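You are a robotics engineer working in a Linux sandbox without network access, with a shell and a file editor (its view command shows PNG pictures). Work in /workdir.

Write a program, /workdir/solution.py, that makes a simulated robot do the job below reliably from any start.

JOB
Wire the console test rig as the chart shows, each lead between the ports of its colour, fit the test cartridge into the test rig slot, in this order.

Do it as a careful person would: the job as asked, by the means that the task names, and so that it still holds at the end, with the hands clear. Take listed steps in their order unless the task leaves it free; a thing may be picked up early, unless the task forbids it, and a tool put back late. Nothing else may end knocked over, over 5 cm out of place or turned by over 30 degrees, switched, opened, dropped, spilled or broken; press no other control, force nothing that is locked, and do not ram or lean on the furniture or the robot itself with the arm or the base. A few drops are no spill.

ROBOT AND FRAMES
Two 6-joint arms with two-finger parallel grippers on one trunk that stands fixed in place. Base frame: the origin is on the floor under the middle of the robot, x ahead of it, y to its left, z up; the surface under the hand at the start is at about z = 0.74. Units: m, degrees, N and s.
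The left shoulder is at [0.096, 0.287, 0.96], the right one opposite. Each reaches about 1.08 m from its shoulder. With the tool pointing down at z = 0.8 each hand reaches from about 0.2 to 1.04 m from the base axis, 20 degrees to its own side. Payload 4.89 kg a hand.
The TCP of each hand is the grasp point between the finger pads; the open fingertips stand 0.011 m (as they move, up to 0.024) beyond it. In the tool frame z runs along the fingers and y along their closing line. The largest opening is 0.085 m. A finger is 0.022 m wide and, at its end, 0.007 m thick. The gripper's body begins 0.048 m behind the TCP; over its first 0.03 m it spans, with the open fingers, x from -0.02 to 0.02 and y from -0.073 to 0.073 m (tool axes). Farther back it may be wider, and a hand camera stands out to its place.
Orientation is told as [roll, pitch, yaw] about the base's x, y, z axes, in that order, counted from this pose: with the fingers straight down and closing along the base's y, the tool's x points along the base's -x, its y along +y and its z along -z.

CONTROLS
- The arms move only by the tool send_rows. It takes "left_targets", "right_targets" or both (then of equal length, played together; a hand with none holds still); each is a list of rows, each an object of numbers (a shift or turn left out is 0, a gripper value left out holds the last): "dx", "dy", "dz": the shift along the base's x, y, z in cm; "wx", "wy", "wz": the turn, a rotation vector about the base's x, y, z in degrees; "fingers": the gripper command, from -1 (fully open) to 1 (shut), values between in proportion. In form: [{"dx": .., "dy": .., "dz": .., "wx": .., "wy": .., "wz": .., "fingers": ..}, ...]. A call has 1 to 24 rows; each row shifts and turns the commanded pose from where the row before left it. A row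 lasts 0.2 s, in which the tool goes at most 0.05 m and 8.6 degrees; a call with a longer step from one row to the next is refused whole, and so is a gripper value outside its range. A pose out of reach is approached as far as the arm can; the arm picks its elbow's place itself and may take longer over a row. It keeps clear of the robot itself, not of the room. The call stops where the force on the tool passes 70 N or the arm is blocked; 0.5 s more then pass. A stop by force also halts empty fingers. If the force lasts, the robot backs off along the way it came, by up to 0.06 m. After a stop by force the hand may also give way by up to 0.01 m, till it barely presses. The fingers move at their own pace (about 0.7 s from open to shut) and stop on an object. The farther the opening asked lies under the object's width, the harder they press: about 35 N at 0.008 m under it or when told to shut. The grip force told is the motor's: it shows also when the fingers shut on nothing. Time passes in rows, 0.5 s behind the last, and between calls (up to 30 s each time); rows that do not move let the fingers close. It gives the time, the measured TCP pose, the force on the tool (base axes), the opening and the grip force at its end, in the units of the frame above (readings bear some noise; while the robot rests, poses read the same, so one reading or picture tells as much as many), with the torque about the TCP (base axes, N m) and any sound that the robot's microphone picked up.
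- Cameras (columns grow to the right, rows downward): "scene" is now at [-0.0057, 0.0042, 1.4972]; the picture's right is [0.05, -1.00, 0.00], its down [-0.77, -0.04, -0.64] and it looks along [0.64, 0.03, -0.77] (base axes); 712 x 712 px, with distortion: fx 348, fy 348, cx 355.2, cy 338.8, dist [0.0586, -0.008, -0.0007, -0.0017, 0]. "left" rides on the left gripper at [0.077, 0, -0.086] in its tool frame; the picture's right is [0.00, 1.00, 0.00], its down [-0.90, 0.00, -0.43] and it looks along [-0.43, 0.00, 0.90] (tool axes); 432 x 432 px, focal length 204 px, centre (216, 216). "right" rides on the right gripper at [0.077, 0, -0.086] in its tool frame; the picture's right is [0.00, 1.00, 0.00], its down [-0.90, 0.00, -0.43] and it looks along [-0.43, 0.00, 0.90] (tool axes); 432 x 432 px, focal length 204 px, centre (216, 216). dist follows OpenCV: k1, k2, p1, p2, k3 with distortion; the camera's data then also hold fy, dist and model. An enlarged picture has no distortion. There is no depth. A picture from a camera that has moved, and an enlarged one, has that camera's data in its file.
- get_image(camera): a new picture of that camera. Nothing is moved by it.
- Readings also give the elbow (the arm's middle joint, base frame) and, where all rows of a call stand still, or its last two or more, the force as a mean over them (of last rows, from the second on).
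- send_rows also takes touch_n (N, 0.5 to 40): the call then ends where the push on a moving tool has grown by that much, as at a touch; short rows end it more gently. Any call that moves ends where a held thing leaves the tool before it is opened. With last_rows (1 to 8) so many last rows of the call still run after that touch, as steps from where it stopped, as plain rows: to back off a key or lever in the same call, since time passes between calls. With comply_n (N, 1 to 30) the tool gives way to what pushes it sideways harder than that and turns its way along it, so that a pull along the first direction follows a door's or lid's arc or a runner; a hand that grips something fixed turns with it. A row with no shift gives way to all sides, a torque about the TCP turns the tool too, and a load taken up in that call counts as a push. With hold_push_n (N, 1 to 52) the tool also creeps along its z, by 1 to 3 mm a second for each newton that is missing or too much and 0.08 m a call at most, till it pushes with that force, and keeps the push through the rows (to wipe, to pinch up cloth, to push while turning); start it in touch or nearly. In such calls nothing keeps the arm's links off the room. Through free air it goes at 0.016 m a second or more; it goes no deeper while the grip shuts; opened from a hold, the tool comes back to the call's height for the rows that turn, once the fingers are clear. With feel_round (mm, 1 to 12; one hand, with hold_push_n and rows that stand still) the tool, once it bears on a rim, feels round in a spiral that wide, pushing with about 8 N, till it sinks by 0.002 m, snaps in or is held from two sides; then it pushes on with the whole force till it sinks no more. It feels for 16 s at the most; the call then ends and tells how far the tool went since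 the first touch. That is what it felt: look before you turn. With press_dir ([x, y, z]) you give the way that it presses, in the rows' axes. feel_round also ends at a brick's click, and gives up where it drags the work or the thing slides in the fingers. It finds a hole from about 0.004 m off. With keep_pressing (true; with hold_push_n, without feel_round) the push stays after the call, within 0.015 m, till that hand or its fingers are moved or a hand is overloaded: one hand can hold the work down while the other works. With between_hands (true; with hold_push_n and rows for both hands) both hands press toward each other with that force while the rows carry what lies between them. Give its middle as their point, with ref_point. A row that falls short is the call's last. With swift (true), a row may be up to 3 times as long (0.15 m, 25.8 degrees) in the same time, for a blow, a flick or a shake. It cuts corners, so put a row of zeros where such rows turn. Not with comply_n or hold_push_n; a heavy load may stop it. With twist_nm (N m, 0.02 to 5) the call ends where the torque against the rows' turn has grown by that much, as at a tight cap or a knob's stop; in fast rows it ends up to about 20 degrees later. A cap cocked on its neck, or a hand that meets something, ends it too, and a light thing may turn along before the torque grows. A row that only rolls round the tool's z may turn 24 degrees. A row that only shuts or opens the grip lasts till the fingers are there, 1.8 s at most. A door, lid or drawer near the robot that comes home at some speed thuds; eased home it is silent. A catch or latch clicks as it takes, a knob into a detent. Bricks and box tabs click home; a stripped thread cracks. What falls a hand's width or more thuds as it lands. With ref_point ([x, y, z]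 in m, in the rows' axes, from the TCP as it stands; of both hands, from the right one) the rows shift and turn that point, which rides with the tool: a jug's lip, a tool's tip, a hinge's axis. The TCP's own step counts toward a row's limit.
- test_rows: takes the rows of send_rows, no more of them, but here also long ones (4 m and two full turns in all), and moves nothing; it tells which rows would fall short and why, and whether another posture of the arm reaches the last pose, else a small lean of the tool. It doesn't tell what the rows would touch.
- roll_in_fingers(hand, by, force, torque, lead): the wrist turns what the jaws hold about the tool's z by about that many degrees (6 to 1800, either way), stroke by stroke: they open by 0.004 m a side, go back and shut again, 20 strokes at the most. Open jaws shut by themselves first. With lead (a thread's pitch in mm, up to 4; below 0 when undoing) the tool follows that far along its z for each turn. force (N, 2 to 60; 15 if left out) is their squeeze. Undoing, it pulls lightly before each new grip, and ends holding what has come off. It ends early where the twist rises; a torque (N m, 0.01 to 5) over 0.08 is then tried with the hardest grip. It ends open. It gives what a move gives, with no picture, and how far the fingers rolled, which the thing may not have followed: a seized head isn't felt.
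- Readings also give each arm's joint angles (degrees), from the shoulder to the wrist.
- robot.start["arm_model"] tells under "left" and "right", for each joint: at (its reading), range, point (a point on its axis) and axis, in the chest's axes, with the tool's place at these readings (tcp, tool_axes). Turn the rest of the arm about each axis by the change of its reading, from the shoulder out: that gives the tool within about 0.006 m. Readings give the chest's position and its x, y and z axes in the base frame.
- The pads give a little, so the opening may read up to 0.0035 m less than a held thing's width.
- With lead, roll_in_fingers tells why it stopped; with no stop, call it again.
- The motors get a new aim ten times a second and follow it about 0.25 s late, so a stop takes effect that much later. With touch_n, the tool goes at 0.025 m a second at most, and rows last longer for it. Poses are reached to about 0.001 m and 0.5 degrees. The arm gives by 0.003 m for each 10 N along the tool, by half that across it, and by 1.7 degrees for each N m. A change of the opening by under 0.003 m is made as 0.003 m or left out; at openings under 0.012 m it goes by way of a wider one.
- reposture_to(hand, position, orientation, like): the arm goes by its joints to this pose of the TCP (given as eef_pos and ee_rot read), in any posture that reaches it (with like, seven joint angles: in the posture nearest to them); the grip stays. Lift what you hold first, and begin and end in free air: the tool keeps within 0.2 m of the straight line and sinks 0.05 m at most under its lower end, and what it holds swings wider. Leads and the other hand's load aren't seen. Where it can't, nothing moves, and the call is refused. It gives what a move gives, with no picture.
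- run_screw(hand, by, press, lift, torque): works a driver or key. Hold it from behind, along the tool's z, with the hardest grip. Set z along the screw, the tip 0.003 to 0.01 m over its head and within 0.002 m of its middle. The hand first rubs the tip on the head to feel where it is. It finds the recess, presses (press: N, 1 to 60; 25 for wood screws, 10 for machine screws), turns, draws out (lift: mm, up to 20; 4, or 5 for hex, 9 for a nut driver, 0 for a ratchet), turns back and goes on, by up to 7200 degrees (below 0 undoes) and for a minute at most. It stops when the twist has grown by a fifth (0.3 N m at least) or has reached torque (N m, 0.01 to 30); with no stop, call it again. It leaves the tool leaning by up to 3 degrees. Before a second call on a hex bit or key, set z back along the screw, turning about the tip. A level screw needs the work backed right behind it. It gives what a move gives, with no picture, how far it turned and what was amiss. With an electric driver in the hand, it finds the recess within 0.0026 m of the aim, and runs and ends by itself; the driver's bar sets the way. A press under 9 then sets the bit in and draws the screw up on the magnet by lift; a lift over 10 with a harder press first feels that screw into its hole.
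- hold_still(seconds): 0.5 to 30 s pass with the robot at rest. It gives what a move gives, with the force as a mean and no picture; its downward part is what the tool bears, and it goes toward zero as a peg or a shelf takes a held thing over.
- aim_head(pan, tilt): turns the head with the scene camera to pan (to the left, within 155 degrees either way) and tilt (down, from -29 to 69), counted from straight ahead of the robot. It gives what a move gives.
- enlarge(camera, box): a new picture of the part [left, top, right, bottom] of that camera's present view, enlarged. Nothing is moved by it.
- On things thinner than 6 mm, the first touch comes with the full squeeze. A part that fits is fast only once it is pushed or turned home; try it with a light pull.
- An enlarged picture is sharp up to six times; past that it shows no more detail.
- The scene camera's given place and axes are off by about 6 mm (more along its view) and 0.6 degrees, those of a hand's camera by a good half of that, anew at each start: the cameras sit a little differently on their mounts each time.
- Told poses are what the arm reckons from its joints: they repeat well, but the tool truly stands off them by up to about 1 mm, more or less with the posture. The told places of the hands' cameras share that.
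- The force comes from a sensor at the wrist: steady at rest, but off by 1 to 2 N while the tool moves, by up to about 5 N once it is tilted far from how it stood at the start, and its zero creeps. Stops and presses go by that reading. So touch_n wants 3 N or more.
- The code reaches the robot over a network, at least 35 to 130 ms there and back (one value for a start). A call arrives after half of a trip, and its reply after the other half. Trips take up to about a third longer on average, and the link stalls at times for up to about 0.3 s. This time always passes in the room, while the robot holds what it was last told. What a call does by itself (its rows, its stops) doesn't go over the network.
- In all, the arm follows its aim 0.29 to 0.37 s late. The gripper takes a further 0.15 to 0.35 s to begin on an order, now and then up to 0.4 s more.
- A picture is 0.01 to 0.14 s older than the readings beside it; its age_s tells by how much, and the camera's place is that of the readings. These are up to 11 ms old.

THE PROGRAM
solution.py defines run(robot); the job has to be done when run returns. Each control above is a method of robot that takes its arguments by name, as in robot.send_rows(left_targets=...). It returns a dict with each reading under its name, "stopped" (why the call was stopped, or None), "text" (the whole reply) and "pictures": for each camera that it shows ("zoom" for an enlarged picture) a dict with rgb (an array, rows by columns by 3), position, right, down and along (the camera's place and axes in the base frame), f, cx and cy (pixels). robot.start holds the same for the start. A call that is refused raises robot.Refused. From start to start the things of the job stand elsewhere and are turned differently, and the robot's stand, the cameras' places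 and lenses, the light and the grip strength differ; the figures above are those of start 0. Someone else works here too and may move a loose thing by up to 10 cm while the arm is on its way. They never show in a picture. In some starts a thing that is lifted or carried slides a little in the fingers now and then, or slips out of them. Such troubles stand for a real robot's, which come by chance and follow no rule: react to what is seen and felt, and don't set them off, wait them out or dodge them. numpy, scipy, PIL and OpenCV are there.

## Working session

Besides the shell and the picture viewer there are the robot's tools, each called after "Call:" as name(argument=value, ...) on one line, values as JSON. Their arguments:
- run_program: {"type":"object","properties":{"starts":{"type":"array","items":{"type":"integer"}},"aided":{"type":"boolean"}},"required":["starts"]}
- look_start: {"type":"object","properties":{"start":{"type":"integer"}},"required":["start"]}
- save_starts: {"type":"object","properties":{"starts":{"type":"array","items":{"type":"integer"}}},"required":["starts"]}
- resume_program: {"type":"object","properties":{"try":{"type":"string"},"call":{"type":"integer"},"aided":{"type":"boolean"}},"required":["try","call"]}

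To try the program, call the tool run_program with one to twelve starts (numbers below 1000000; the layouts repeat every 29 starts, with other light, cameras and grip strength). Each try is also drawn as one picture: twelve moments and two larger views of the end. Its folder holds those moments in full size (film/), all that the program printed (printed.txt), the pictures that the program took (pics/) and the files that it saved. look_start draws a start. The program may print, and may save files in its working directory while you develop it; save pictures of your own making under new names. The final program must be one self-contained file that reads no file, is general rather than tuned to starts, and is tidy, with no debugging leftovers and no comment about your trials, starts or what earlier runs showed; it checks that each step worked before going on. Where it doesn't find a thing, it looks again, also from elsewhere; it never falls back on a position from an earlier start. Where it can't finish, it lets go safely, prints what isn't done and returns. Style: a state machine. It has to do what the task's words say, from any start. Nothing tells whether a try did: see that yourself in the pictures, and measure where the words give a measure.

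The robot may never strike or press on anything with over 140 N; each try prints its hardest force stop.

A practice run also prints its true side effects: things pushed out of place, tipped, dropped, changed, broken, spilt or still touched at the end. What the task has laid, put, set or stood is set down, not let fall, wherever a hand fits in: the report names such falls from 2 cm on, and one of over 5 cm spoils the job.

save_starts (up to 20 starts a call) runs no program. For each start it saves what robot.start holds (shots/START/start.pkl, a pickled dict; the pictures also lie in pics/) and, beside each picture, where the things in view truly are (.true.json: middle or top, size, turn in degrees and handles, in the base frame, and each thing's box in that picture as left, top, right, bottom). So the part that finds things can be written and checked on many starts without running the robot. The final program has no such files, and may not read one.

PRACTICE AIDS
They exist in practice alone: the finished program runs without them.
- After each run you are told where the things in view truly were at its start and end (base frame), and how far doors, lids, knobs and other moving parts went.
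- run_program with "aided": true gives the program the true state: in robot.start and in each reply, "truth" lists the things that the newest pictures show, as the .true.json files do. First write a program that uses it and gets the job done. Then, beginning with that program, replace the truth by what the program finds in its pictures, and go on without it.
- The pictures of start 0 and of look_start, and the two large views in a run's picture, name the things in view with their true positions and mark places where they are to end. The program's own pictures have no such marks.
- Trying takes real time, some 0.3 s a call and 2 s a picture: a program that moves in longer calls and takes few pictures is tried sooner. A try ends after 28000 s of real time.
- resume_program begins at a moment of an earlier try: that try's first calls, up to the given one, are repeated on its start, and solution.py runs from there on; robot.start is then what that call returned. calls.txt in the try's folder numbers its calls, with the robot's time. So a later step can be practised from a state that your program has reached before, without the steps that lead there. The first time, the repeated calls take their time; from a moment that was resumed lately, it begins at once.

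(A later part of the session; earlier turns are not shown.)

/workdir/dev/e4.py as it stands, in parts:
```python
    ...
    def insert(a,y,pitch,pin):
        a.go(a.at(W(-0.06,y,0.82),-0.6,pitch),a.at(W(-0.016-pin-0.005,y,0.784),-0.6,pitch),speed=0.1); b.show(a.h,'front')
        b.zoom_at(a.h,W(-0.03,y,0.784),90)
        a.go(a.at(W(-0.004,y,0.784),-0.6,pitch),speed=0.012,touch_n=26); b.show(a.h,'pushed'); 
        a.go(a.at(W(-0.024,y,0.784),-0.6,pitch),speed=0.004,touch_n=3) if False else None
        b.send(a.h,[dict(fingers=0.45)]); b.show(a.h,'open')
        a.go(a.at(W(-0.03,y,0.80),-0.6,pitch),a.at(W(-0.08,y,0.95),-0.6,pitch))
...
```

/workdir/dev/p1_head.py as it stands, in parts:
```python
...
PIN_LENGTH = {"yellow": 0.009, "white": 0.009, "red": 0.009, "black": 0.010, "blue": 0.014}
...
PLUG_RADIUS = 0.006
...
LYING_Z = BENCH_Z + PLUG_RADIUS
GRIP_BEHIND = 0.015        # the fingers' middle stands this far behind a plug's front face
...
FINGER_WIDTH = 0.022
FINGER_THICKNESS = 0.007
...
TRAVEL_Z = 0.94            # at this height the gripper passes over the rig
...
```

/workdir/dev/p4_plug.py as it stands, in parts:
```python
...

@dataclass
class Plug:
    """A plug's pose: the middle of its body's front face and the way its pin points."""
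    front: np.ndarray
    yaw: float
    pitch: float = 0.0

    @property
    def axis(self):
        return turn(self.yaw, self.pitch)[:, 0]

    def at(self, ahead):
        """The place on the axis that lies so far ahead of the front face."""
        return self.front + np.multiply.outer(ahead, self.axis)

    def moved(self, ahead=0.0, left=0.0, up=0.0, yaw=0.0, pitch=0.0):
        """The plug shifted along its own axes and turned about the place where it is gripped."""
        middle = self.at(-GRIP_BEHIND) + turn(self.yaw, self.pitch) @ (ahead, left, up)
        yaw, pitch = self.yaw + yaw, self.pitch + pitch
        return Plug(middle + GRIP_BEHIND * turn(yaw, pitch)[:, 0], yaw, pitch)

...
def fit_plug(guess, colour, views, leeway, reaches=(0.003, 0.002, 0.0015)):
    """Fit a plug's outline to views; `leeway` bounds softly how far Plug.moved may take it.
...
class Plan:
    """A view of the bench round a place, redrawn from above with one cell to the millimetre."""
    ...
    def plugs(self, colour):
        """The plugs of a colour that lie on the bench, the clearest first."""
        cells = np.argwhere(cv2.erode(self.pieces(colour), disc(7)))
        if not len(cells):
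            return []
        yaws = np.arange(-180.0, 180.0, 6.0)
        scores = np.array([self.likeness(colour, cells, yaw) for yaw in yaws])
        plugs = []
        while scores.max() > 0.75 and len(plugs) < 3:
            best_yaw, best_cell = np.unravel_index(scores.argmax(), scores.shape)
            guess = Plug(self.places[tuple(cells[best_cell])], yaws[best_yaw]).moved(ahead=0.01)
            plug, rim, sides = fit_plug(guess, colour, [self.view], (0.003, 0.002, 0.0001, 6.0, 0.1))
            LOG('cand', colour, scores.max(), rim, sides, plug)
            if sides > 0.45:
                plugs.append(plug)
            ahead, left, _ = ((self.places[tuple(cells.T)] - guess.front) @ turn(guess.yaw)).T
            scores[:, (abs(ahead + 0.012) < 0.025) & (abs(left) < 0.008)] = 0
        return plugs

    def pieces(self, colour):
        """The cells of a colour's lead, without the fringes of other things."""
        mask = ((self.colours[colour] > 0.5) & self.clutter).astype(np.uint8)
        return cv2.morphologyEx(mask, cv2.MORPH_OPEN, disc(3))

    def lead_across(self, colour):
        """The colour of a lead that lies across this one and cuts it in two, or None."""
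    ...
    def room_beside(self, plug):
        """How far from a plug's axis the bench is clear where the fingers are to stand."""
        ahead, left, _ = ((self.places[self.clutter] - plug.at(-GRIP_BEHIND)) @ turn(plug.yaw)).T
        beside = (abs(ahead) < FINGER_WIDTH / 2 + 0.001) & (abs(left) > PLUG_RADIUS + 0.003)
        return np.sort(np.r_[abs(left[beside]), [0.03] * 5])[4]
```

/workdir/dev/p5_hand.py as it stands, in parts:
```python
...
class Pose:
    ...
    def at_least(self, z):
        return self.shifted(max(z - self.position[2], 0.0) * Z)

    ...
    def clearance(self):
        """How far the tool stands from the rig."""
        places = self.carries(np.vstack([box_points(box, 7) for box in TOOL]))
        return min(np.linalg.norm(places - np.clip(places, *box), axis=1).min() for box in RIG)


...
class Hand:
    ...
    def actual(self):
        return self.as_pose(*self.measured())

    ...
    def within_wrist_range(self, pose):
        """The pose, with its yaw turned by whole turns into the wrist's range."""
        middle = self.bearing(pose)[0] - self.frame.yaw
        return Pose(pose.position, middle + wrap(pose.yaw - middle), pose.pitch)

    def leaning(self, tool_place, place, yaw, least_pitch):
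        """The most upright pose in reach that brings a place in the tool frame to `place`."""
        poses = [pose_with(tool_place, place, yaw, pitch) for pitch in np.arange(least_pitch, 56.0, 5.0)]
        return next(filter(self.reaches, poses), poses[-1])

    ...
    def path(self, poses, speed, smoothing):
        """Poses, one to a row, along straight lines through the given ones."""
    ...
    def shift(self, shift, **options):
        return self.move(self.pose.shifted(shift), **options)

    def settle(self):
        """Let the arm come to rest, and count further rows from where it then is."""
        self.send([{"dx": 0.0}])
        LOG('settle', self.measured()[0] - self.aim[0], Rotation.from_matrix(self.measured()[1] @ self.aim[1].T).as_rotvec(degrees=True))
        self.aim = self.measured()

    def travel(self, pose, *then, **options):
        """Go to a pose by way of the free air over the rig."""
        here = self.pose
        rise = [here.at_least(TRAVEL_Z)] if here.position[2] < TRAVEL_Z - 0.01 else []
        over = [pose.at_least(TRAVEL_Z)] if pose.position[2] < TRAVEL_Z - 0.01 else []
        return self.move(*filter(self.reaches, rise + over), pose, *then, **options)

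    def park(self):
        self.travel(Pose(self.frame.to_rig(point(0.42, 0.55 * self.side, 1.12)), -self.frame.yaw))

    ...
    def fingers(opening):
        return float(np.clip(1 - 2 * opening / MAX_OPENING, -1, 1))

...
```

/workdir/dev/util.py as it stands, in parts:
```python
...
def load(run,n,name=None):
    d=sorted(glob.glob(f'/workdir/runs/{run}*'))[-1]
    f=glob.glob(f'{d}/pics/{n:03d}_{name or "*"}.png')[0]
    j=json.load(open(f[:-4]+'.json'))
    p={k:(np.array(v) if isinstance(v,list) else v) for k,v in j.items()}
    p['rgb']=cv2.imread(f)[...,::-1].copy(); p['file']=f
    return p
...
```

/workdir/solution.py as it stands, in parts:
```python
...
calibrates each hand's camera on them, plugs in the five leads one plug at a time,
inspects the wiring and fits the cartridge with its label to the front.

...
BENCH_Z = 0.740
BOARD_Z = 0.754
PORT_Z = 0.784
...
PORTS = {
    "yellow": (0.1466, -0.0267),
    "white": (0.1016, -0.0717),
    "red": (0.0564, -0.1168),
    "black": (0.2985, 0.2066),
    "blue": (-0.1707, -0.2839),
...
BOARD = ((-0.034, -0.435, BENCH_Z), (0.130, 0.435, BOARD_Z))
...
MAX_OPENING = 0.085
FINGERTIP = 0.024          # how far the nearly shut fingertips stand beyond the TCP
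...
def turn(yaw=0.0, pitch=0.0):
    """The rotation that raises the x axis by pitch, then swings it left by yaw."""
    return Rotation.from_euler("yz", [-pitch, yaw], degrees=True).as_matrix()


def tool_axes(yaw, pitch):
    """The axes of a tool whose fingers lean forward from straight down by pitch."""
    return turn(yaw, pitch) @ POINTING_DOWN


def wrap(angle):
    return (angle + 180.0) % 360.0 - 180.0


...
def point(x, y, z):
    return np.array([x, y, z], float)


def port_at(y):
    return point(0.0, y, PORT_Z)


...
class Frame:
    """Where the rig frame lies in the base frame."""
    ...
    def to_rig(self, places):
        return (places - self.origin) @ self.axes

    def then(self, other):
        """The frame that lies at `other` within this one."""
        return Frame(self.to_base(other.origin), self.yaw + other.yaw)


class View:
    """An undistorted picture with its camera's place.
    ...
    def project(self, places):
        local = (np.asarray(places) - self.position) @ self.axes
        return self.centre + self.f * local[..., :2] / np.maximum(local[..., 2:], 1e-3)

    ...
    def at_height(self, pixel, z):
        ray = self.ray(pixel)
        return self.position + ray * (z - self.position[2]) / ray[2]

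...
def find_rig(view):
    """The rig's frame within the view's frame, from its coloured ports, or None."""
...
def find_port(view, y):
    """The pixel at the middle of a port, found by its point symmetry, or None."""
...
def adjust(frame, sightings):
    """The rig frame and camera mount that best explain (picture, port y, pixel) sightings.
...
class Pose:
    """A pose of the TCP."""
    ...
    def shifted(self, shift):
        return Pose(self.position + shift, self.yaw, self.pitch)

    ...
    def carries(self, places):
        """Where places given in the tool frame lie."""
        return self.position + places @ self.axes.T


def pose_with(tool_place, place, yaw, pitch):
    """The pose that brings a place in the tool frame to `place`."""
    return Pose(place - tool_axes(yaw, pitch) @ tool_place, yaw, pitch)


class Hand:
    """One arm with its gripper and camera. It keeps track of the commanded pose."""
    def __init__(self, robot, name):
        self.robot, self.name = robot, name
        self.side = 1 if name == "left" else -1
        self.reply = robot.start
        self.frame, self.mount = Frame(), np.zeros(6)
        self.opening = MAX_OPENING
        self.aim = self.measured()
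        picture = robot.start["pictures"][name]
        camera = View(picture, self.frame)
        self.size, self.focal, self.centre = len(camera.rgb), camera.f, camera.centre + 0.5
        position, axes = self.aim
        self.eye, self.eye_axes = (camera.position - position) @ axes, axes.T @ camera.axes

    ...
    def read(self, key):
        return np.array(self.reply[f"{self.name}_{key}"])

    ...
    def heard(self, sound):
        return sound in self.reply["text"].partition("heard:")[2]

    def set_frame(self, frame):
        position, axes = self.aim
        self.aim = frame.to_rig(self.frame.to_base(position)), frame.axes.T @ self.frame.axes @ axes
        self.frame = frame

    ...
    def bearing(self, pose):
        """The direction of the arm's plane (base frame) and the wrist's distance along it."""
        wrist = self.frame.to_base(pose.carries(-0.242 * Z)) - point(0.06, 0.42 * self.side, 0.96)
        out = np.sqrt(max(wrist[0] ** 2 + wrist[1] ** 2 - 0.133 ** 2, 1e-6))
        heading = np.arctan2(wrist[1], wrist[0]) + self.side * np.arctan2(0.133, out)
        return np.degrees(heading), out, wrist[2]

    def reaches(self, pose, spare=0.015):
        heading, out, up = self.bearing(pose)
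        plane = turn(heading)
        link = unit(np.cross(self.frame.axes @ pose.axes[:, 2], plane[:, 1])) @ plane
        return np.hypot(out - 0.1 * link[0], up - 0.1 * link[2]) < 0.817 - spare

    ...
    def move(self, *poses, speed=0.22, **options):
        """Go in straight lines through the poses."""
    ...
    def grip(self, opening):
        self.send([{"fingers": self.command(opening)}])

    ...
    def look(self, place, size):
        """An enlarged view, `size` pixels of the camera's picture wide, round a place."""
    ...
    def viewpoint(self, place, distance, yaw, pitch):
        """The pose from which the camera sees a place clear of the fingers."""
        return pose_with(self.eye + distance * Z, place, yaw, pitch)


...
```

```bash
cd /workdir && cat > dev/p6_job.py <<'E'

# ------------------------------------------------------------------ the job

LANE_X = -0.080            # leads are carried and laid along this strip in front of the rig
HANG_Z = 1.100             # a lead that is held this high hangs clear of the bench
HOVER_Z = 0.815            # a plug that is held this high passes over the seated ones
LANDING = 0.175            # a laid lead's free plug ends about this far from the seated one
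WIDE_OPENING = 0.024
NARROW_ROOM = 0.0155       # the least room beside a plug's axis in which the fingers fit
MAX_TURNS = 14             # how often the work on one lead may be taken up


@dataclass
class Hold:
    """How a plug sits in the fingers."""
    front: np.ndarray      # the middle of its front face, in the tool frame
    level: float           # the tool's pitch at which it is level

    @classmethod
    def of(cls, plug, pose):
        return cls((plug.front - pose.position) @ pose.axes, pose.pitch - plug.pitch)

    @classmethod
    def usual(cls, pitch):
        """The hold of a plug that lay flat while the fingers stood on the bench."""
        lean = np.radians(pitch)
        depth = FINGERTIP - (PLUG_RADIUS - FINGER_WIDTH / 2 * np.sin(lean)) / np.cos(lean)
        return cls(depth * Z + GRIP_BEHIND * tool_axes(0.0, pitch)[0], pitch)

    def plug(self, pose):
        return Plug(pose.carries(self.front), pose.yaw, pose.pitch - self.level)

    def pose(self, front, yaw=0.0):
        return pose_with(self.front, front, yaw, self.level)


@dataclass
class Lead:
    """What is known of one lead."""
    colour: str
    seated: list           # the ports (their y) in which its plugs sit
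    place: np.ndarray = None
    turns: int = 0
    has_waited: bool = False

    @property
    def least_pitch(self):
        """The gripper has to lean back farther from the monitor, which is tall."""
        return 15.0 if self.colour == "blue" else 10.0

    @property
    def free_ports(self):
        return [y for y in PORTS[self.colour] if y not in self.seated]


class Job:
    """The state machine. Each state is a method that does one step and returns the next state."""

    def __init__(self, robot):
        self.robot = robot
        self.hands = Hand(robot, "left"), Hand(robot, "right")
        self.leads = [Lead(colour, []) for colour in ("white", "red", "yellow", "black", "blue")]
        self.scene_frame = Frame()
        self.hand = None           # the hand at work; the other one is parked
        self.lead = None           # the lead at work
        self.plug = None           # its plug that is to be taken
        self.overview = None       # the view in which that plug was found
        self.hold = None           # how that plug sits in the fingers
        self.port = None           # the y of the port that it goes to
        self.trail = None          # the side of that port (1: left) on which the rest of the lead lies
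        self.surveys = 0
        self.trouble = None

    def run(self):
        state = self.survey
        while state:
            LOG('state', state.__name__, self)
            try:
                state = state()
            except self.robot.Refused as refusal:
                state = None if state == self.give_up else self.fail(f"a call was refused ({refusal})")

    def fail(self, trouble):
        self.trouble = trouble
        return self.give_up

    def use(self, hand):
        """Make a hand the one at work (or none), with the other one out of the way."""
        if self.hand and self.hand is not hand:
            self.hand.park()
        self.hand = hand

    def hand_for(self, *poses):
        """A hand that reaches the poses, if possible the one at work, else the nearer one."""
        able = [hand for hand in self.hands if all(map(hand.reaches, poses))]
        if self.hand in able:
            return self.hand
        return min(able or self.hands, key=lambda hand: hand.bearing(poses[0])[1])

    # ---- finding the rig

    def scene_view(self, place, size):
        """An enlarged view of the head's camera round a place. Both hands should be parked."""
        whole = View(self.robot.get_image(camera="scene")["pictures"]["scene"], self.scene_frame)
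        middle = np.clip(whole.project(place), size / 2, len(whole.rgb) - size / 2)
        box = [float(v) for v in np.r_[middle - size / 2, middle + size / 2]]
        return View(self.robot.enlarge(camera="scene", box=box)["pictures"]["zoom"], self.scene_frame)

    def survey(self):
        """Find the rig roughly with the head's camera."""
        self.surveys += 1
        if self.surveys > 4:
            return self.fail("the rig was not found")
        for hand in self.hands:
            hand.park()
        self.hand, self.scene_frame = None, Frame()
        for attempt, (pan, x, size) in enumerate(((0, 0.68, 320), (0, 0.68, 240), (15, 0.6, 400), (-15, 0.8, 400))):
            if attempt:
                self.robot.aim_head(pan=pan, tilt=48)
            frame = find_rig(self.scene_view(point(x, x * np.tan(np.radians(pan)), PORT_Z), size))
            if frame:
                self.scene_frame = frame
                return self.calibrate
        return self.survey

    def calibrate(self):
        """With each hand, measure the rig's place and the camera's mount from views of the ports."""
        for hand in self.hands:
            self.use(hand)
            hand.set_frame(self.scene_frame)
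            for distance, pitch in ((0.26, 25), (0.32, 20), (0.24, 35)):
                hand.travel(hand.viewpoint(port_at(0.015), distance, 0.0, pitch), opening=MAX_OPENING)
                frame = find_rig(hand.look(port_at(0.015), 300))
                if frame:
                    break
            else:
                return self.survey
            hand.set_frame(hand.frame.then(frame))
            sightings = []
            for y, yaw, pitch in ((0.0, 0, 45), (0.1, -35, 30), (0.1, 35, 30), (-0.05, 0, 20)):
                middle = port_at(y * hand.side + 0.02)
                hand.move(hand.viewpoint(middle, 0.22, yaw * hand.side, pitch).shifted(-0.02 * X))
                view = hand.look(middle, 240)
                found = [(port, find_port(view, port)) for ports in PORTS.values() for port in ports]
                sightings += [(view.picture, port, pixel) for port, pixel in found if pixel is not None]
            if len(sightings) < 6:
                return self.survey
            frame, mount, misses = adjust(hand.frame, sightings)
            LOG('calib', hand.name, frame, mount, misses)
            if np.median(misses) > 0.0008:
                return self.survey
            hand.set_frame(frame)
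            hand.mount = mount
            hand.grip(WIDE_OPENING)
        self.spot_leads()
        return self.choose_lead

    def spot_leads(self):
        """Note roughly where the leads' loose plugs lie, with the head's camera."""
        self.use(None)
        places = [point(0.0, y, BENCH_Z) for y in (0.5, 0.0, -0.5)]
        plans = [Plan(self.scene_view(place, 220), place, half=360) for place in places]
        for lead in self.leads:
            plugs = [plug for plan in plans for plug in plan.plugs(lead.colour)] if lead.free_ports else []
            if plugs:
                lead.place = max(plugs, key=lambda plug: plug.score).front
            LOG('spot', lead.colour, lead.place)

    # ---- taking a plug

    def choose_lead(self):
        """Take up the first lead that is not yet wired."""
        self.lead = next((lead for lead in self.leads if lead.free_ports), None)
        if not self.lead:
            return self.check_wiring
        self.lead.turns += 1
        if self.lead.turns > MAX_TURNS:
            return self.fail(f"the {self.lead.colour} lead could not be plugged in")
        return self.find_plug

    def search_places(self):
        """Places at which to look for the lead's loose plugs, the likeliest first."""
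        if self.lead.place is not None:
            yield self.lead.place
        self.spot_leads()
        if self.lead.place is not None:
            yield self.lead.place
        if not self.lead.seated:
            for side in (1, -1):
                for x, y in ((0.22, 0.50), (0.02, 0.56), (-0.18, 0.54), (LANE_X, 0.30), (LANE_X, 0.08)):
                    yield point(x, y * side, LYING_Z)

    def find_plug(self):
        """Look down on the lead and choose the plug to take and the port for it."""
        lead = self.lead
        for place in self.search_places():
            middle = point(place[0] - (0.02 if lead.seated else 0.07), place[1], BENCH_Z)
            self.use(self.hand_for(Pose(middle + 0.15 * Z), *self.port_poses()))
            self.hand.travel(self.hand.viewpoint(middle, 0.23 if lead.seated else 0.28), opening=WIDE_OPENING)
            self.overview = self.hand.look(middle + 0.02 * X, 230)
            plan = Plan(self.overview, middle)
            plugs = [plug for plug in plan.plugs(lead.colour) if plug.score > SURE]
            LOG('found', plugs, plan)
            if plugs:
                break
        else:
            return self.unplug if lead.seated else self.fail(f"the {lead.colour} lead was not found")
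        lead.place = plugs[0].front
        plugs = [plug for plug in plugs if self.hold_for(plug)]
        self.plug = max(plugs, key=lambda plug: self.ease(plug, plan), default=None)
        is_free = self.plug and plan.room_beside(self.plug) >= NARROW_ROOM
        if lead.seated:
            return self.take_plug if is_free else self.unplug
        on_top = plan.lead_across(lead.colour)
        if (on_top or not is_free) and not lead.has_waited and self.let_go_first(on_top, plan):
            return self.choose_lead
        return self.take_plug if self.plug else self.fail(f"no {lead.colour} plug is in reach")

    def port_poses(self):
        """Poses that the hand needs to put the lead's second plug in; none for the first."""
        if not self.lead.seated:
            return []
        y = self.lead.free_ports[0]
        return [Hold.usual(15.0).pose(port_at(y)), Pose(point(LANE_X, y, HOVER_Z), 80.0, 10.0)]

    def let_go_first(self, on_top, plan):
        """Put the lead behind the loose lead that is in its way. False if there is none."""
        others = [lead for lead in self.leads if lead is not self.lead and not lead.seated]
        near = np.linalg.norm(plan.places - self.lead.place, axis=-1) < 0.04
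        for other in others:
            if other.colour == on_top or (not on_top and plan.pieces(other.colour)[near].sum() > 100):
                self.leads.remove(other)
                self.leads.insert(self.leads.index(self.lead), other)
                self.lead.has_waited = True
                return True
        return False

    def hold_for(self, plug):
        """The most upright hold with which the hand can take a plug, or None."""
        for pitch in np.arange(self.lead.least_pitch + max(plug.pitch, 0.0), 41.0, 5.0):
            pose = self.grasp_pose(plug, Hold.usual(pitch))
            if all(self.hand.reaches(pose.shifted(z * Z)) for z in (0.0, 0.05)) and pose.clearance() > 0.003:
                return Hold.usual(pitch)
        return None

    def grasp_pose(self, plug, hold):
        return self.hand.within_wrist_range(hold.pose(point(*plug.front[:2], LYING_Z), plug.yaw))

    def ease(self, plug, plan):
        """Plugs with room beside them are the easier to take, then those nearer the rig's middle."""
        return min(plan.room_beside(plug), 0.02) - 0.0003 * self.hold_for(plug).level - 0.01 * abs(plug.front[1])

    def take_plug(self):
        """Look at the plug from close by, stand the fingers on the bench beside it and grip it."""
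        hand, colour = self.hand, self.lead.colour
        hand.travel(self.grasp_pose(self.plug, self.hold_for(self.plug)).shifted(0.05 * Z))
        close = hand.look(self.plug.at(-0.012), 110)
        plug, rim, sides = fit_plug(self.plug, colour, [self.overview, close], (0.003, 0.002, 0.002, 4.0, 6.0))
        LOG('close', self.plug, plug, rim, sides, close)
        if plug.at(np.array([0.0, -0.02]))[:, 2].max() < LYING_Z + 0.002 and abs(plug.pitch) < 4:
            plug, rim, sides = fit_plug(self.plug, colour, [close], (0.003, 0.002, 0.0001, 4.0, 0.1))
        hold = self.hold_for(plug)
        if rim < 0.2 or sides < 0.5 or not hold:
            return self.choose_lead
        room = Plan(close, plug.front, half=50).room_beside(plug)
        opening = np.clip(2 * (room - FINGER_THICKNESS - 0.002), 0.017, WIDE_OPENING)
        pose = self.grasp_pose(plug, hold)
        hand.move(pose.shifted(0.014 * Z), speed=0.12, opening=opening)
        hand.settle()
        hand.move(pose.shifted(0.008 * Z), pose.shifted(-0.004 * Z), speed=0.015, touch_n=4)
        hand.grip(0.0)
        self.hold = Hold.of(plug, hand.actual)
        self.hold.front[1] = 0.0
        LOG('gripped', plug, room, hand.actual.position - pose.position, hand.width, self.hold)
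        if not self.holds_plug():
            return self.put_down
        if self.lead.seated:
            self.port = self.lead.free_ports[0]
            self.trail = np.sign(self.lead.seated[0] - self.port)
            hand.shift((HOVER_Z + 0.015 - LYING_Z) * Z, speed=0.12)
            return self.check_hold
        return self.lay_lead

    def holds_plug(self):
        return 0.009 < self.hand.width < 0.0145

    def put_down(self):
        """Set down on the bench whatever the fingers hold, and let go."""
        hand = self.hand
        if hand.width > 0.002:
            pose = hand.pose
            if pose.position[2] > BOARD_Z + FINGERTIP:
                pose = self.hold.pose(point(LANE_X, pose.position[1] + 0.04 * self.trail, LYING_Z), -45 * self.trail)
                hand.move(pose.at_least(hand.pose.position[2]), pose.shifted(0.02 * Z), speed=0.12)
                hand.move(pose.shifted(-0.004 * Z), touch_n=4)
            self.lead.place = pose.position
        hand.grip(WIDE_OPENING)
        hand.shift(0.06 * Z, speed=0.1)
        self.hold = None
        return self.choose_lead

    # ---- laying a lead

    def choose_port(self):
        """Choose the first plug's port, and the side on which the free plug lands clear of wired leads."""
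        wired = [PORTS[lead.colour] for lead in self.leads if not lead.free_ports]

        def cost(choice):
            port, trail = choice
            landing = port + trail * LANDING
            room = min([max(landing - left, right - landing) for left, right in wired] + [0.045])
            has_to_cross = (sum(PORTS[self.lead.colour]) - 2 * port) * trail < 0
            reached = (self.hand.reaches(self.hold.pose(port_at(port)))
                       and self.hand.reaches(Pose(point(LANE_X, port + 0.05 * trail, HOVER_Z), -80.0 * trail, 10.0))
                       and self.hand.reaches(self.hanging(LANE_X, port + trail * 0.22)))
            return -max(room, 0.0) + 0.01 * has_to_cross + 0.005 * (trail != self.hand.side) + (not reached)

        self.port, self.trail = min(((port, trail) for port in self.lead.free_ports for trail in (1, -1)), key=cost)

    def hanging(self, x, y, z=HANG_Z):
        return self.hand.leaning(self.hold.front, point(x, y, z), 0.0, self.hold.level)

    def lay_lead(self):
        """Lift the lead clear, carry it round the board and lay its free end along the lane."""
        hand = self.hand
        self.choose_port()
        start = self.hold.plug(hand.pose).front
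        x, y, _ = start - 0.03 * X
        lane = LANE_X + 0.04
        if x > BOARD[0][0] - 0.04 and abs(y) > BOARD[1][1] - 0.1:
            y = np.sign(y) * max(abs(y), BOARD[1][1] + 0.06)
        hand.move(hand.pose.shifted(0.05 * Z), self.hanging(x, y), speed=0.16, smoothing=5)
        landing = self.port + 0.22 * self.trail
        if self.holds_plug():
            hand.move(self.hanging(lane, y), self.hanging(lane, landing), smoothing=5)
        if not self.holds_plug():
            return self.recover
        self.lead.place = point(LANE_X - 0.02, self.port + LANDING * self.trail, LYING_Z)
        LOG('hang', self)
        hand.move(self.hanging(lane, landing - 0.03 * self.trail, 1.0),
                  self.hanging(lane - 0.01, landing - 0.10 * self.trail, 0.91), speed=0.1, smoothing=3)
        return self.check_hold

    def recover(self):
        """The plug has left the fingers: look for it where it fell."""
        if not self.lead.seated:
            self.lead.place = point(*self.hand.pose.position[:2], LYING_Z) - 0.04 * X
        self.hand.move(self.hand.pose.at_least(TRAVEL_Z), opening=WIDE_OPENING)
        self.hold = None
        return self.choose_lead

    # ---- putting a plug in

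    def check_hold(self):
        """Point the plug along the lane, where the bench is behind it, and see how it sits."""
        hand, colour = self.hand, self.lead.colour
        place = point(LANE_X, self.port + 0.03 * self.trail, HOVER_Z)
        hand.move(pose_with(self.hold.front, place, -80.0 * self.trail, 10.0), speed=0.12)
        if not self.holds_plug():
            return self.recover
        guess = self.hold.plug(hand.actual)
        view = hand.look(guess.at(-0.015), 80)
        plug, rim, sides = fit_plug(guess, colour, [view], (0.002, 0.0005, 0.0005, 1.0, 2.0))
        LOG('inhand', guess, plug, rim, sides, view, self)
        self.hold = Hold.of(plug, hand.actual)
        return self.sight_port

    def sight_port(self):
        """See the port from close by, for the rig may have shifted."""
        hand = self.hand
        for side in (self.trail, -self.trail):
            hand.move(self.hold.pose(point(-0.045, self.port + 0.045 * side, HOVER_Z)), speed=0.12)
            view = hand.look(port_at(self.port), 90)
            pixel = find_port(view, self.port)
            LOG('port', None if pixel is None else view.at_height(pixel, PORT_Z) - port_at(self.port))
            if pixel is not None:
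                hand.set_frame(hand.frame.then(Frame(view.at_height(pixel, PORT_Z) - port_at(self.port))))
                return self.push_plug
        self.put_down()
        return self.survey

    def push_plug(self):
        """Push the plug home, and try it with a light pull."""
        hand = self.hand
        port, pin = port_at(self.port), PIN_LENGTH[self.lead.colour]
        before = self.hold.pose(port - (pin + 0.012) * X)
        hand.move(before.shifted((HOVER_Z - PORT_Z) * Z), before, speed=0.08)
        hand.settle()
        if not self.holds_plug():
            return self.recover
        hand.move(self.hold.pose(port - (pin + 0.003) * X), speed=0.03)
        hand.move(self.hold.pose(port + 0.012 * X), speed=0.012, touch_n=24)
        snapped = hand.heard("snap")
        LOG('pushed', snapped, self.hold.plug(hand.actual).front - port, hand.read('force'), self)
        if snapped:
            return self.release_plug
        hand.move(before, before.shifted((HOVER_Z - PORT_Z) * Z), speed=0.05)
        return self.put_down

    def release_plug(self):
        self.hand.grip(WIDE_OPENING)
        self.hand.shift(0.05 * Z - 0.01 * X, speed=0.08)
        self.lead.seated.append(self.port)
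        self.hold = None
        return self.choose_lead

    def unplug(self):
        """The lead's free plug can't be taken where it is: draw the seated one out to lay the lead anew."""
        lead = self.lead
        port = port_at(lead.seated[0])
        self.hold = Hold.usual(lead.least_pitch)
        pose = self.hold.pose(port)
        self.use(self.hand_for(pose))
        hand = self.hand
        hand.travel(pose.shifted(0.03 * Z), opening=WIDE_OPENING)
        hand.move(pose, touch_n=5)
        hand.grip(0.0)
        lead.seated.clear()
        if not self.holds_plug():
            return self.recover
        hand.shift(-(PIN_LENGTH[lead.colour] + 0.02) * X, speed=0.02)
        return self.lay_lead

    # ---- the end

    def check_wiring(self):
        return self.finish

    def finish(self):
        self.use(None)
        print("Done: the rig is wired and the cartridge is fitted.")

    def give_up(self):
        """Let go safely, clear the hands away and tell what is left."""
        if self.hold:
            self.put_down()
        self.use(None)
        left = [f"the {lead.colour} lead" for lead in self.leads if lead.free_ports] + ["the cartridge"]
        print(f"Stopped, as {self.trouble}. Not done: {', '.join(left)}.")


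def run(robot):
    Job(robot).run()
E
python3 - <<'E'
s=open('/workdir/dev/p4_plug.py').read()
s=s.replace('''    pitch: float = 0.0

    @property
    def axis''','''    pitch: float = 0.0
    score: float = 0.0     # how well it matched when it was found

    @property
    def axis''')
s=s.replace("turn(yaw, pitch)[:, 0], yaw, pitch)","turn(yaw, pitch)[:, 0], yaw, pitch, self.score)")
s=s.replace("yaws[best_yaw]).moved(ahead=0.01)","yaws[best_yaw], 0.0, scores.max()).moved(ahead=0.01)")
s=s.replace("            if sides > 0.45:\n                plugs.append(plug)","            plug.score = (guess.score + sides + min(2 * rim, 1.0)) / 3\n            plugs.append(plug)")
s=s.replace("        return plugs\n","        return sorted(plugs, key=lambda plug: -plug.score)\n")
s=s.replace('''@dataclass
class Plug''','''SURE = 0.75                # the score from which a match is taken for a plug


@dataclass
class Plug''')
open('/workdir/dev/p4_plug.py','w').write(s)
E
cat > dev/tail.py <<'E'


# ======== dev logging
import pickle, traceback
RECORD = []
TRUTH = [None]
np.set_printoptions(precision=4, suppress=True, linewidth=200)
class Spy:
    def __init__(s, robot): s._r = robot; s.start = robot.start; s.Refused = robot.Refused; s.n = 0; s.t = 0; s.texts = []
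    def __getattr__(s, name):
        f = getattr(s._r, name)
        def call(**kw):
            r = f(**kw); s.n += 1; s.t = r.get('time_s', s.t)
            if r.get('truth') and r.get('pictures'): TRUTH[0] = r['truth']
            if 'heard' in r['text']: note('heard', r['text'].partition('heard:')[2].strip()[:40])
            if r.get('stopped') and 'as was asked' not in r['stopped']: note('STOP', r['stopped'][:200])
            s.texts.append((s.n, name, r['text']))
            return r
        return call
SPY = [None]; JOB = [None]; LINES = []
def note(*a):
    LINES.append(f'{SPY[0].n:3d} {SPY[0].t:5.1f} ' + ' '.join(str(x) for x in a))
def mm(v): return str((np.asarray(v) * 1000).round(1))
def true_plugs(hand, colour):
    out = []
    for t in TRUTH[0] or []:
        if 'plug' in t['name']:
            p = Plug(hand.frame.to_rig(np.array(t['centre'])), wrap(t['yaw'] + 90 - hand.frame.yaw), t['tilt'] - 90)
            p.front = p.at((0.036 - PIN_LENGTH[colour]) / 2); out.append(p)
    return out
def versus(plug):
    j = JOB[0]; T = true_plugs(j.hand, j.lead.colour)
    if not T: return ''
    t = min(T, key=lambda t: np.linalg.norm(t.front - plug.front))
    return f'err{mm((plug.front - t.front) @ turn(plug.yaw))} dyaw {wrap(plug.yaw - t.yaw):.1f} truepitch {t.pitch}'
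def P(p): return f'({p.front[0]:.3f},{p.front[1]:.3f},{p.front[2]:.4f} y{p.yaw:.0f} p{p.pitch:.1f} s{p.score:.2f})'
def slim(v): return dict(position=v.picture['position'], frame=(JOB[0].hand.frame.origin, JOB[0].hand.frame.yaw), mount=JOB[0].hand.mount)
def PP(p): return (p.front.copy(), p.yaw, p.pitch)
def LOG(kind, *a):
    j = JOB[0]
    if kind == 'state':
        JOB[0] = j = a[1]; note('==', a[0], j.lead.colour if j.lead else '', j.hand.name if j.hand else '')
    elif kind == 'move':
        if (not a[1] and 'touch_n' not in a[6]) or (a[1] and np.linalg.norm(a[3]) > 0.003): note('MOVE', a[0], a[1], mm(a[3]), round(a[4], 1), a[5])
    elif kind == 'settle': note('settle', mm(a[0]), a[1].round(1))
    elif kind == 'calib': note('calib', a[0], a[1].origin, round(a[1].yaw, 2), mm(a[2]), len(a[3]), mm([np.median(a[3]), a[3].max()]))
    elif kind == 'spot': note('spot', a[0], a[1])
    elif kind == 'found':
        note('found', [P(p) + f' room {a[1].room_beside(p) * 1000:.0f}' for p in a[0]], a[1].lead_across(j.lead.colour))
        RECORD.append(dict(kind=kind, colour=j.lead.colour, view=slim(a[1].view), plugs=[PP(p) for p in a[0]], truth=[PP(p) for p in true_plugs(j.hand, j.lead.colour)], middle=a[1].places[200, 200]))
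    elif kind == 'close':
        note('close', P(a[1]), round(a[2], 2), round(a[3], 2), versus(a[1]))
        RECORD.append(dict(kind=kind, colour=j.lead.colour, view=slim(a[4]), over=slim(j.overview), guess=PP(a[0]), truth=[PP(p) for p in true_plugs(j.hand, j.lead.colour)]))
    elif kind == 'gripped': note('gripped', versus(a[0]), f'room {a[1] * 1000:.0f} off', mm(a[2]), 'w', a[3], 'hold', mm(a[4].front), round(a[4].level, 1))
    elif kind == 'inhand':
        note('inhand moved', mm((a[1].front - a[0].front) @ turn(a[0].yaw)), f'p {a[1].pitch - a[0].pitch:.1f} ({a[1].pitch:.1f})', round(a[2], 2), round(a[3], 2), versus(a[1]), 'w', j.hand.width, 'port', j.port, j.trail)
        RECORD.append(dict(kind=kind, colour=j.lead.colour, view=slim(a[4]), guess=PP(a[0]), truth=[PP(p) for p in true_plugs(j.hand, j.lead.colour)]))
    elif kind == 'port': note('port', None if a[0] is None else mm(a[0]))
    elif kind == 'pushed': note('pushed', a[0], mm(a[1]), a[2])
    elif kind in ('cand', 'hang'): pass
    else: note(kind, *a)
def run(robot):
    SPY[0] = Spy(robot)
    try:
        Job(SPY[0]).run()
    except Exception:
        traceback.print_exc(); LINES.append(traceback.format_exc())
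    finally:
        open('log.txt', 'w').write('\n'.join(LINES) + '\n'); pickle.dump((RECORD, SPY[0].texts), open('out.pkl', 'wb'))
        states = [l.split()[3] for l in LINES if ' == ' in l]
        print({s: states.count(s) for s in ('survey', 'find_plug', 'take_plug', 'push_plug', 'put_down', 'recover', 'unplug')})
E
cat > dev/build.sh <<'E'
#!/bin/bash
# build.sh [final | extra tail files]
cd /workdir
if [ "$1" = final ]; then cat dev/p[0-9]*_*.py | grep -v '^ *LOG(' > solution.py
else cat dev/p[0-9]*_*.py dev/tail.py "$@" > solution.py; fi
python3 -m py_compile solution.py && wc -l solution.py
E
chmod +x dev/build.sh && dev/build.sh && python3 - <<'E'
import sys; sys.path.insert(0,'/workdir/dev')
from prog import *
class R: start=pickle.load(open('/workdir/shots/0/start.pkl','rb'))
h=Hand(R,'right'); h.set_frame(Frame((0.78,0.02,0),0))
print(h.eye)
for d,p in ((0.26,25),(0.32,20),(0.24,35)): q=h.viewpoint(port_at(0.015),d,0,p); print(q,q.clearance())
for y,yaw,p in ((0.0, 0, 45), (0.1, -35, 30), (0.1, 35, 30), (-0.05, 0, 20)):
    q=h.viewpoint(port_at(-y+0.02),0.22,-yaw,p).shifted(-0.02*X); print(q,q.clearance(),h.reaches(q))
for b in (10,15,30): H=Hold.usual(b); print(H,H.pose(point(0,0,LYING_Z)),[H.pose(port_at(y)).clearance().round(4) for y in (.2985,.1,-.17,-.2839)])
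E
```

```text
1158 solution.py
[ 0.0762 -0.0003 -0.0864]
Pose(position=array([-0.0043,  0.0153,  0.9735]), yaw=0, pitch=np.float64(25.0)) 0.13120344980679707
Pose(position=array([-0.0083,  0.0153,  1.0296]), yaw=0, pitch=np.float64(20.0)) 0.17974793411047987
Pose(position=array([-0.0257,  0.0153,  0.9535]), yaw=0, pitch=np.float64(35.0)) 0.11350509032745523
Pose(position=array([-0.0606,  0.0203,  0.9324]), yaw=0, pitch=np.float64(45.0)) 0.10503559711306054 True
Pose(position=array([-0.0208, -0.0802,  0.9378]), yaw=35, pitch=np.float64(30.0)) 0.09571672302994585 True
Pose(position=array([-0.0205, -0.0793,  0.9378]), yaw=-35, pitch=np.float64(30.0)) 0.09569508471781604 True
Pose(position=array([0.0059, 0.0703, 0.9356]), yaw=0, pitch=np.float64(20.0)) 0.08826403341061956 True
Hold(front=array([-0.0148,  0.    ,  0.0225]), level=10) Pose(position=array([-0.0184,  0.    ,  0.7655]), yaw=0.0, pitch=10) [np.float64(0.0032), np.float64(0.0034), np.float64(0.0034), np.float64(0.0011)]
Hold(front=array([-0.0145,  0.    ,  0.0246]), level=15) Pose(position=array([-0.0204,  0.    ,  0.766 ]), yaw=0.0, pitch=15) [np.float64(0.0035), np.float64(0.0035), np.float64(0.0035), np.float64(0.0035)]
Hold(front=array([-0.013 ,  0.    ,  0.0309]), level=30) Pose(position=array([-0.0267,  0.    ,  0.7663]), yaw=0.0, pitch=30) [np.float64(0.0052), np.float64(0.0052), np.float64(0.0052), np.float64(0.0052)]
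```

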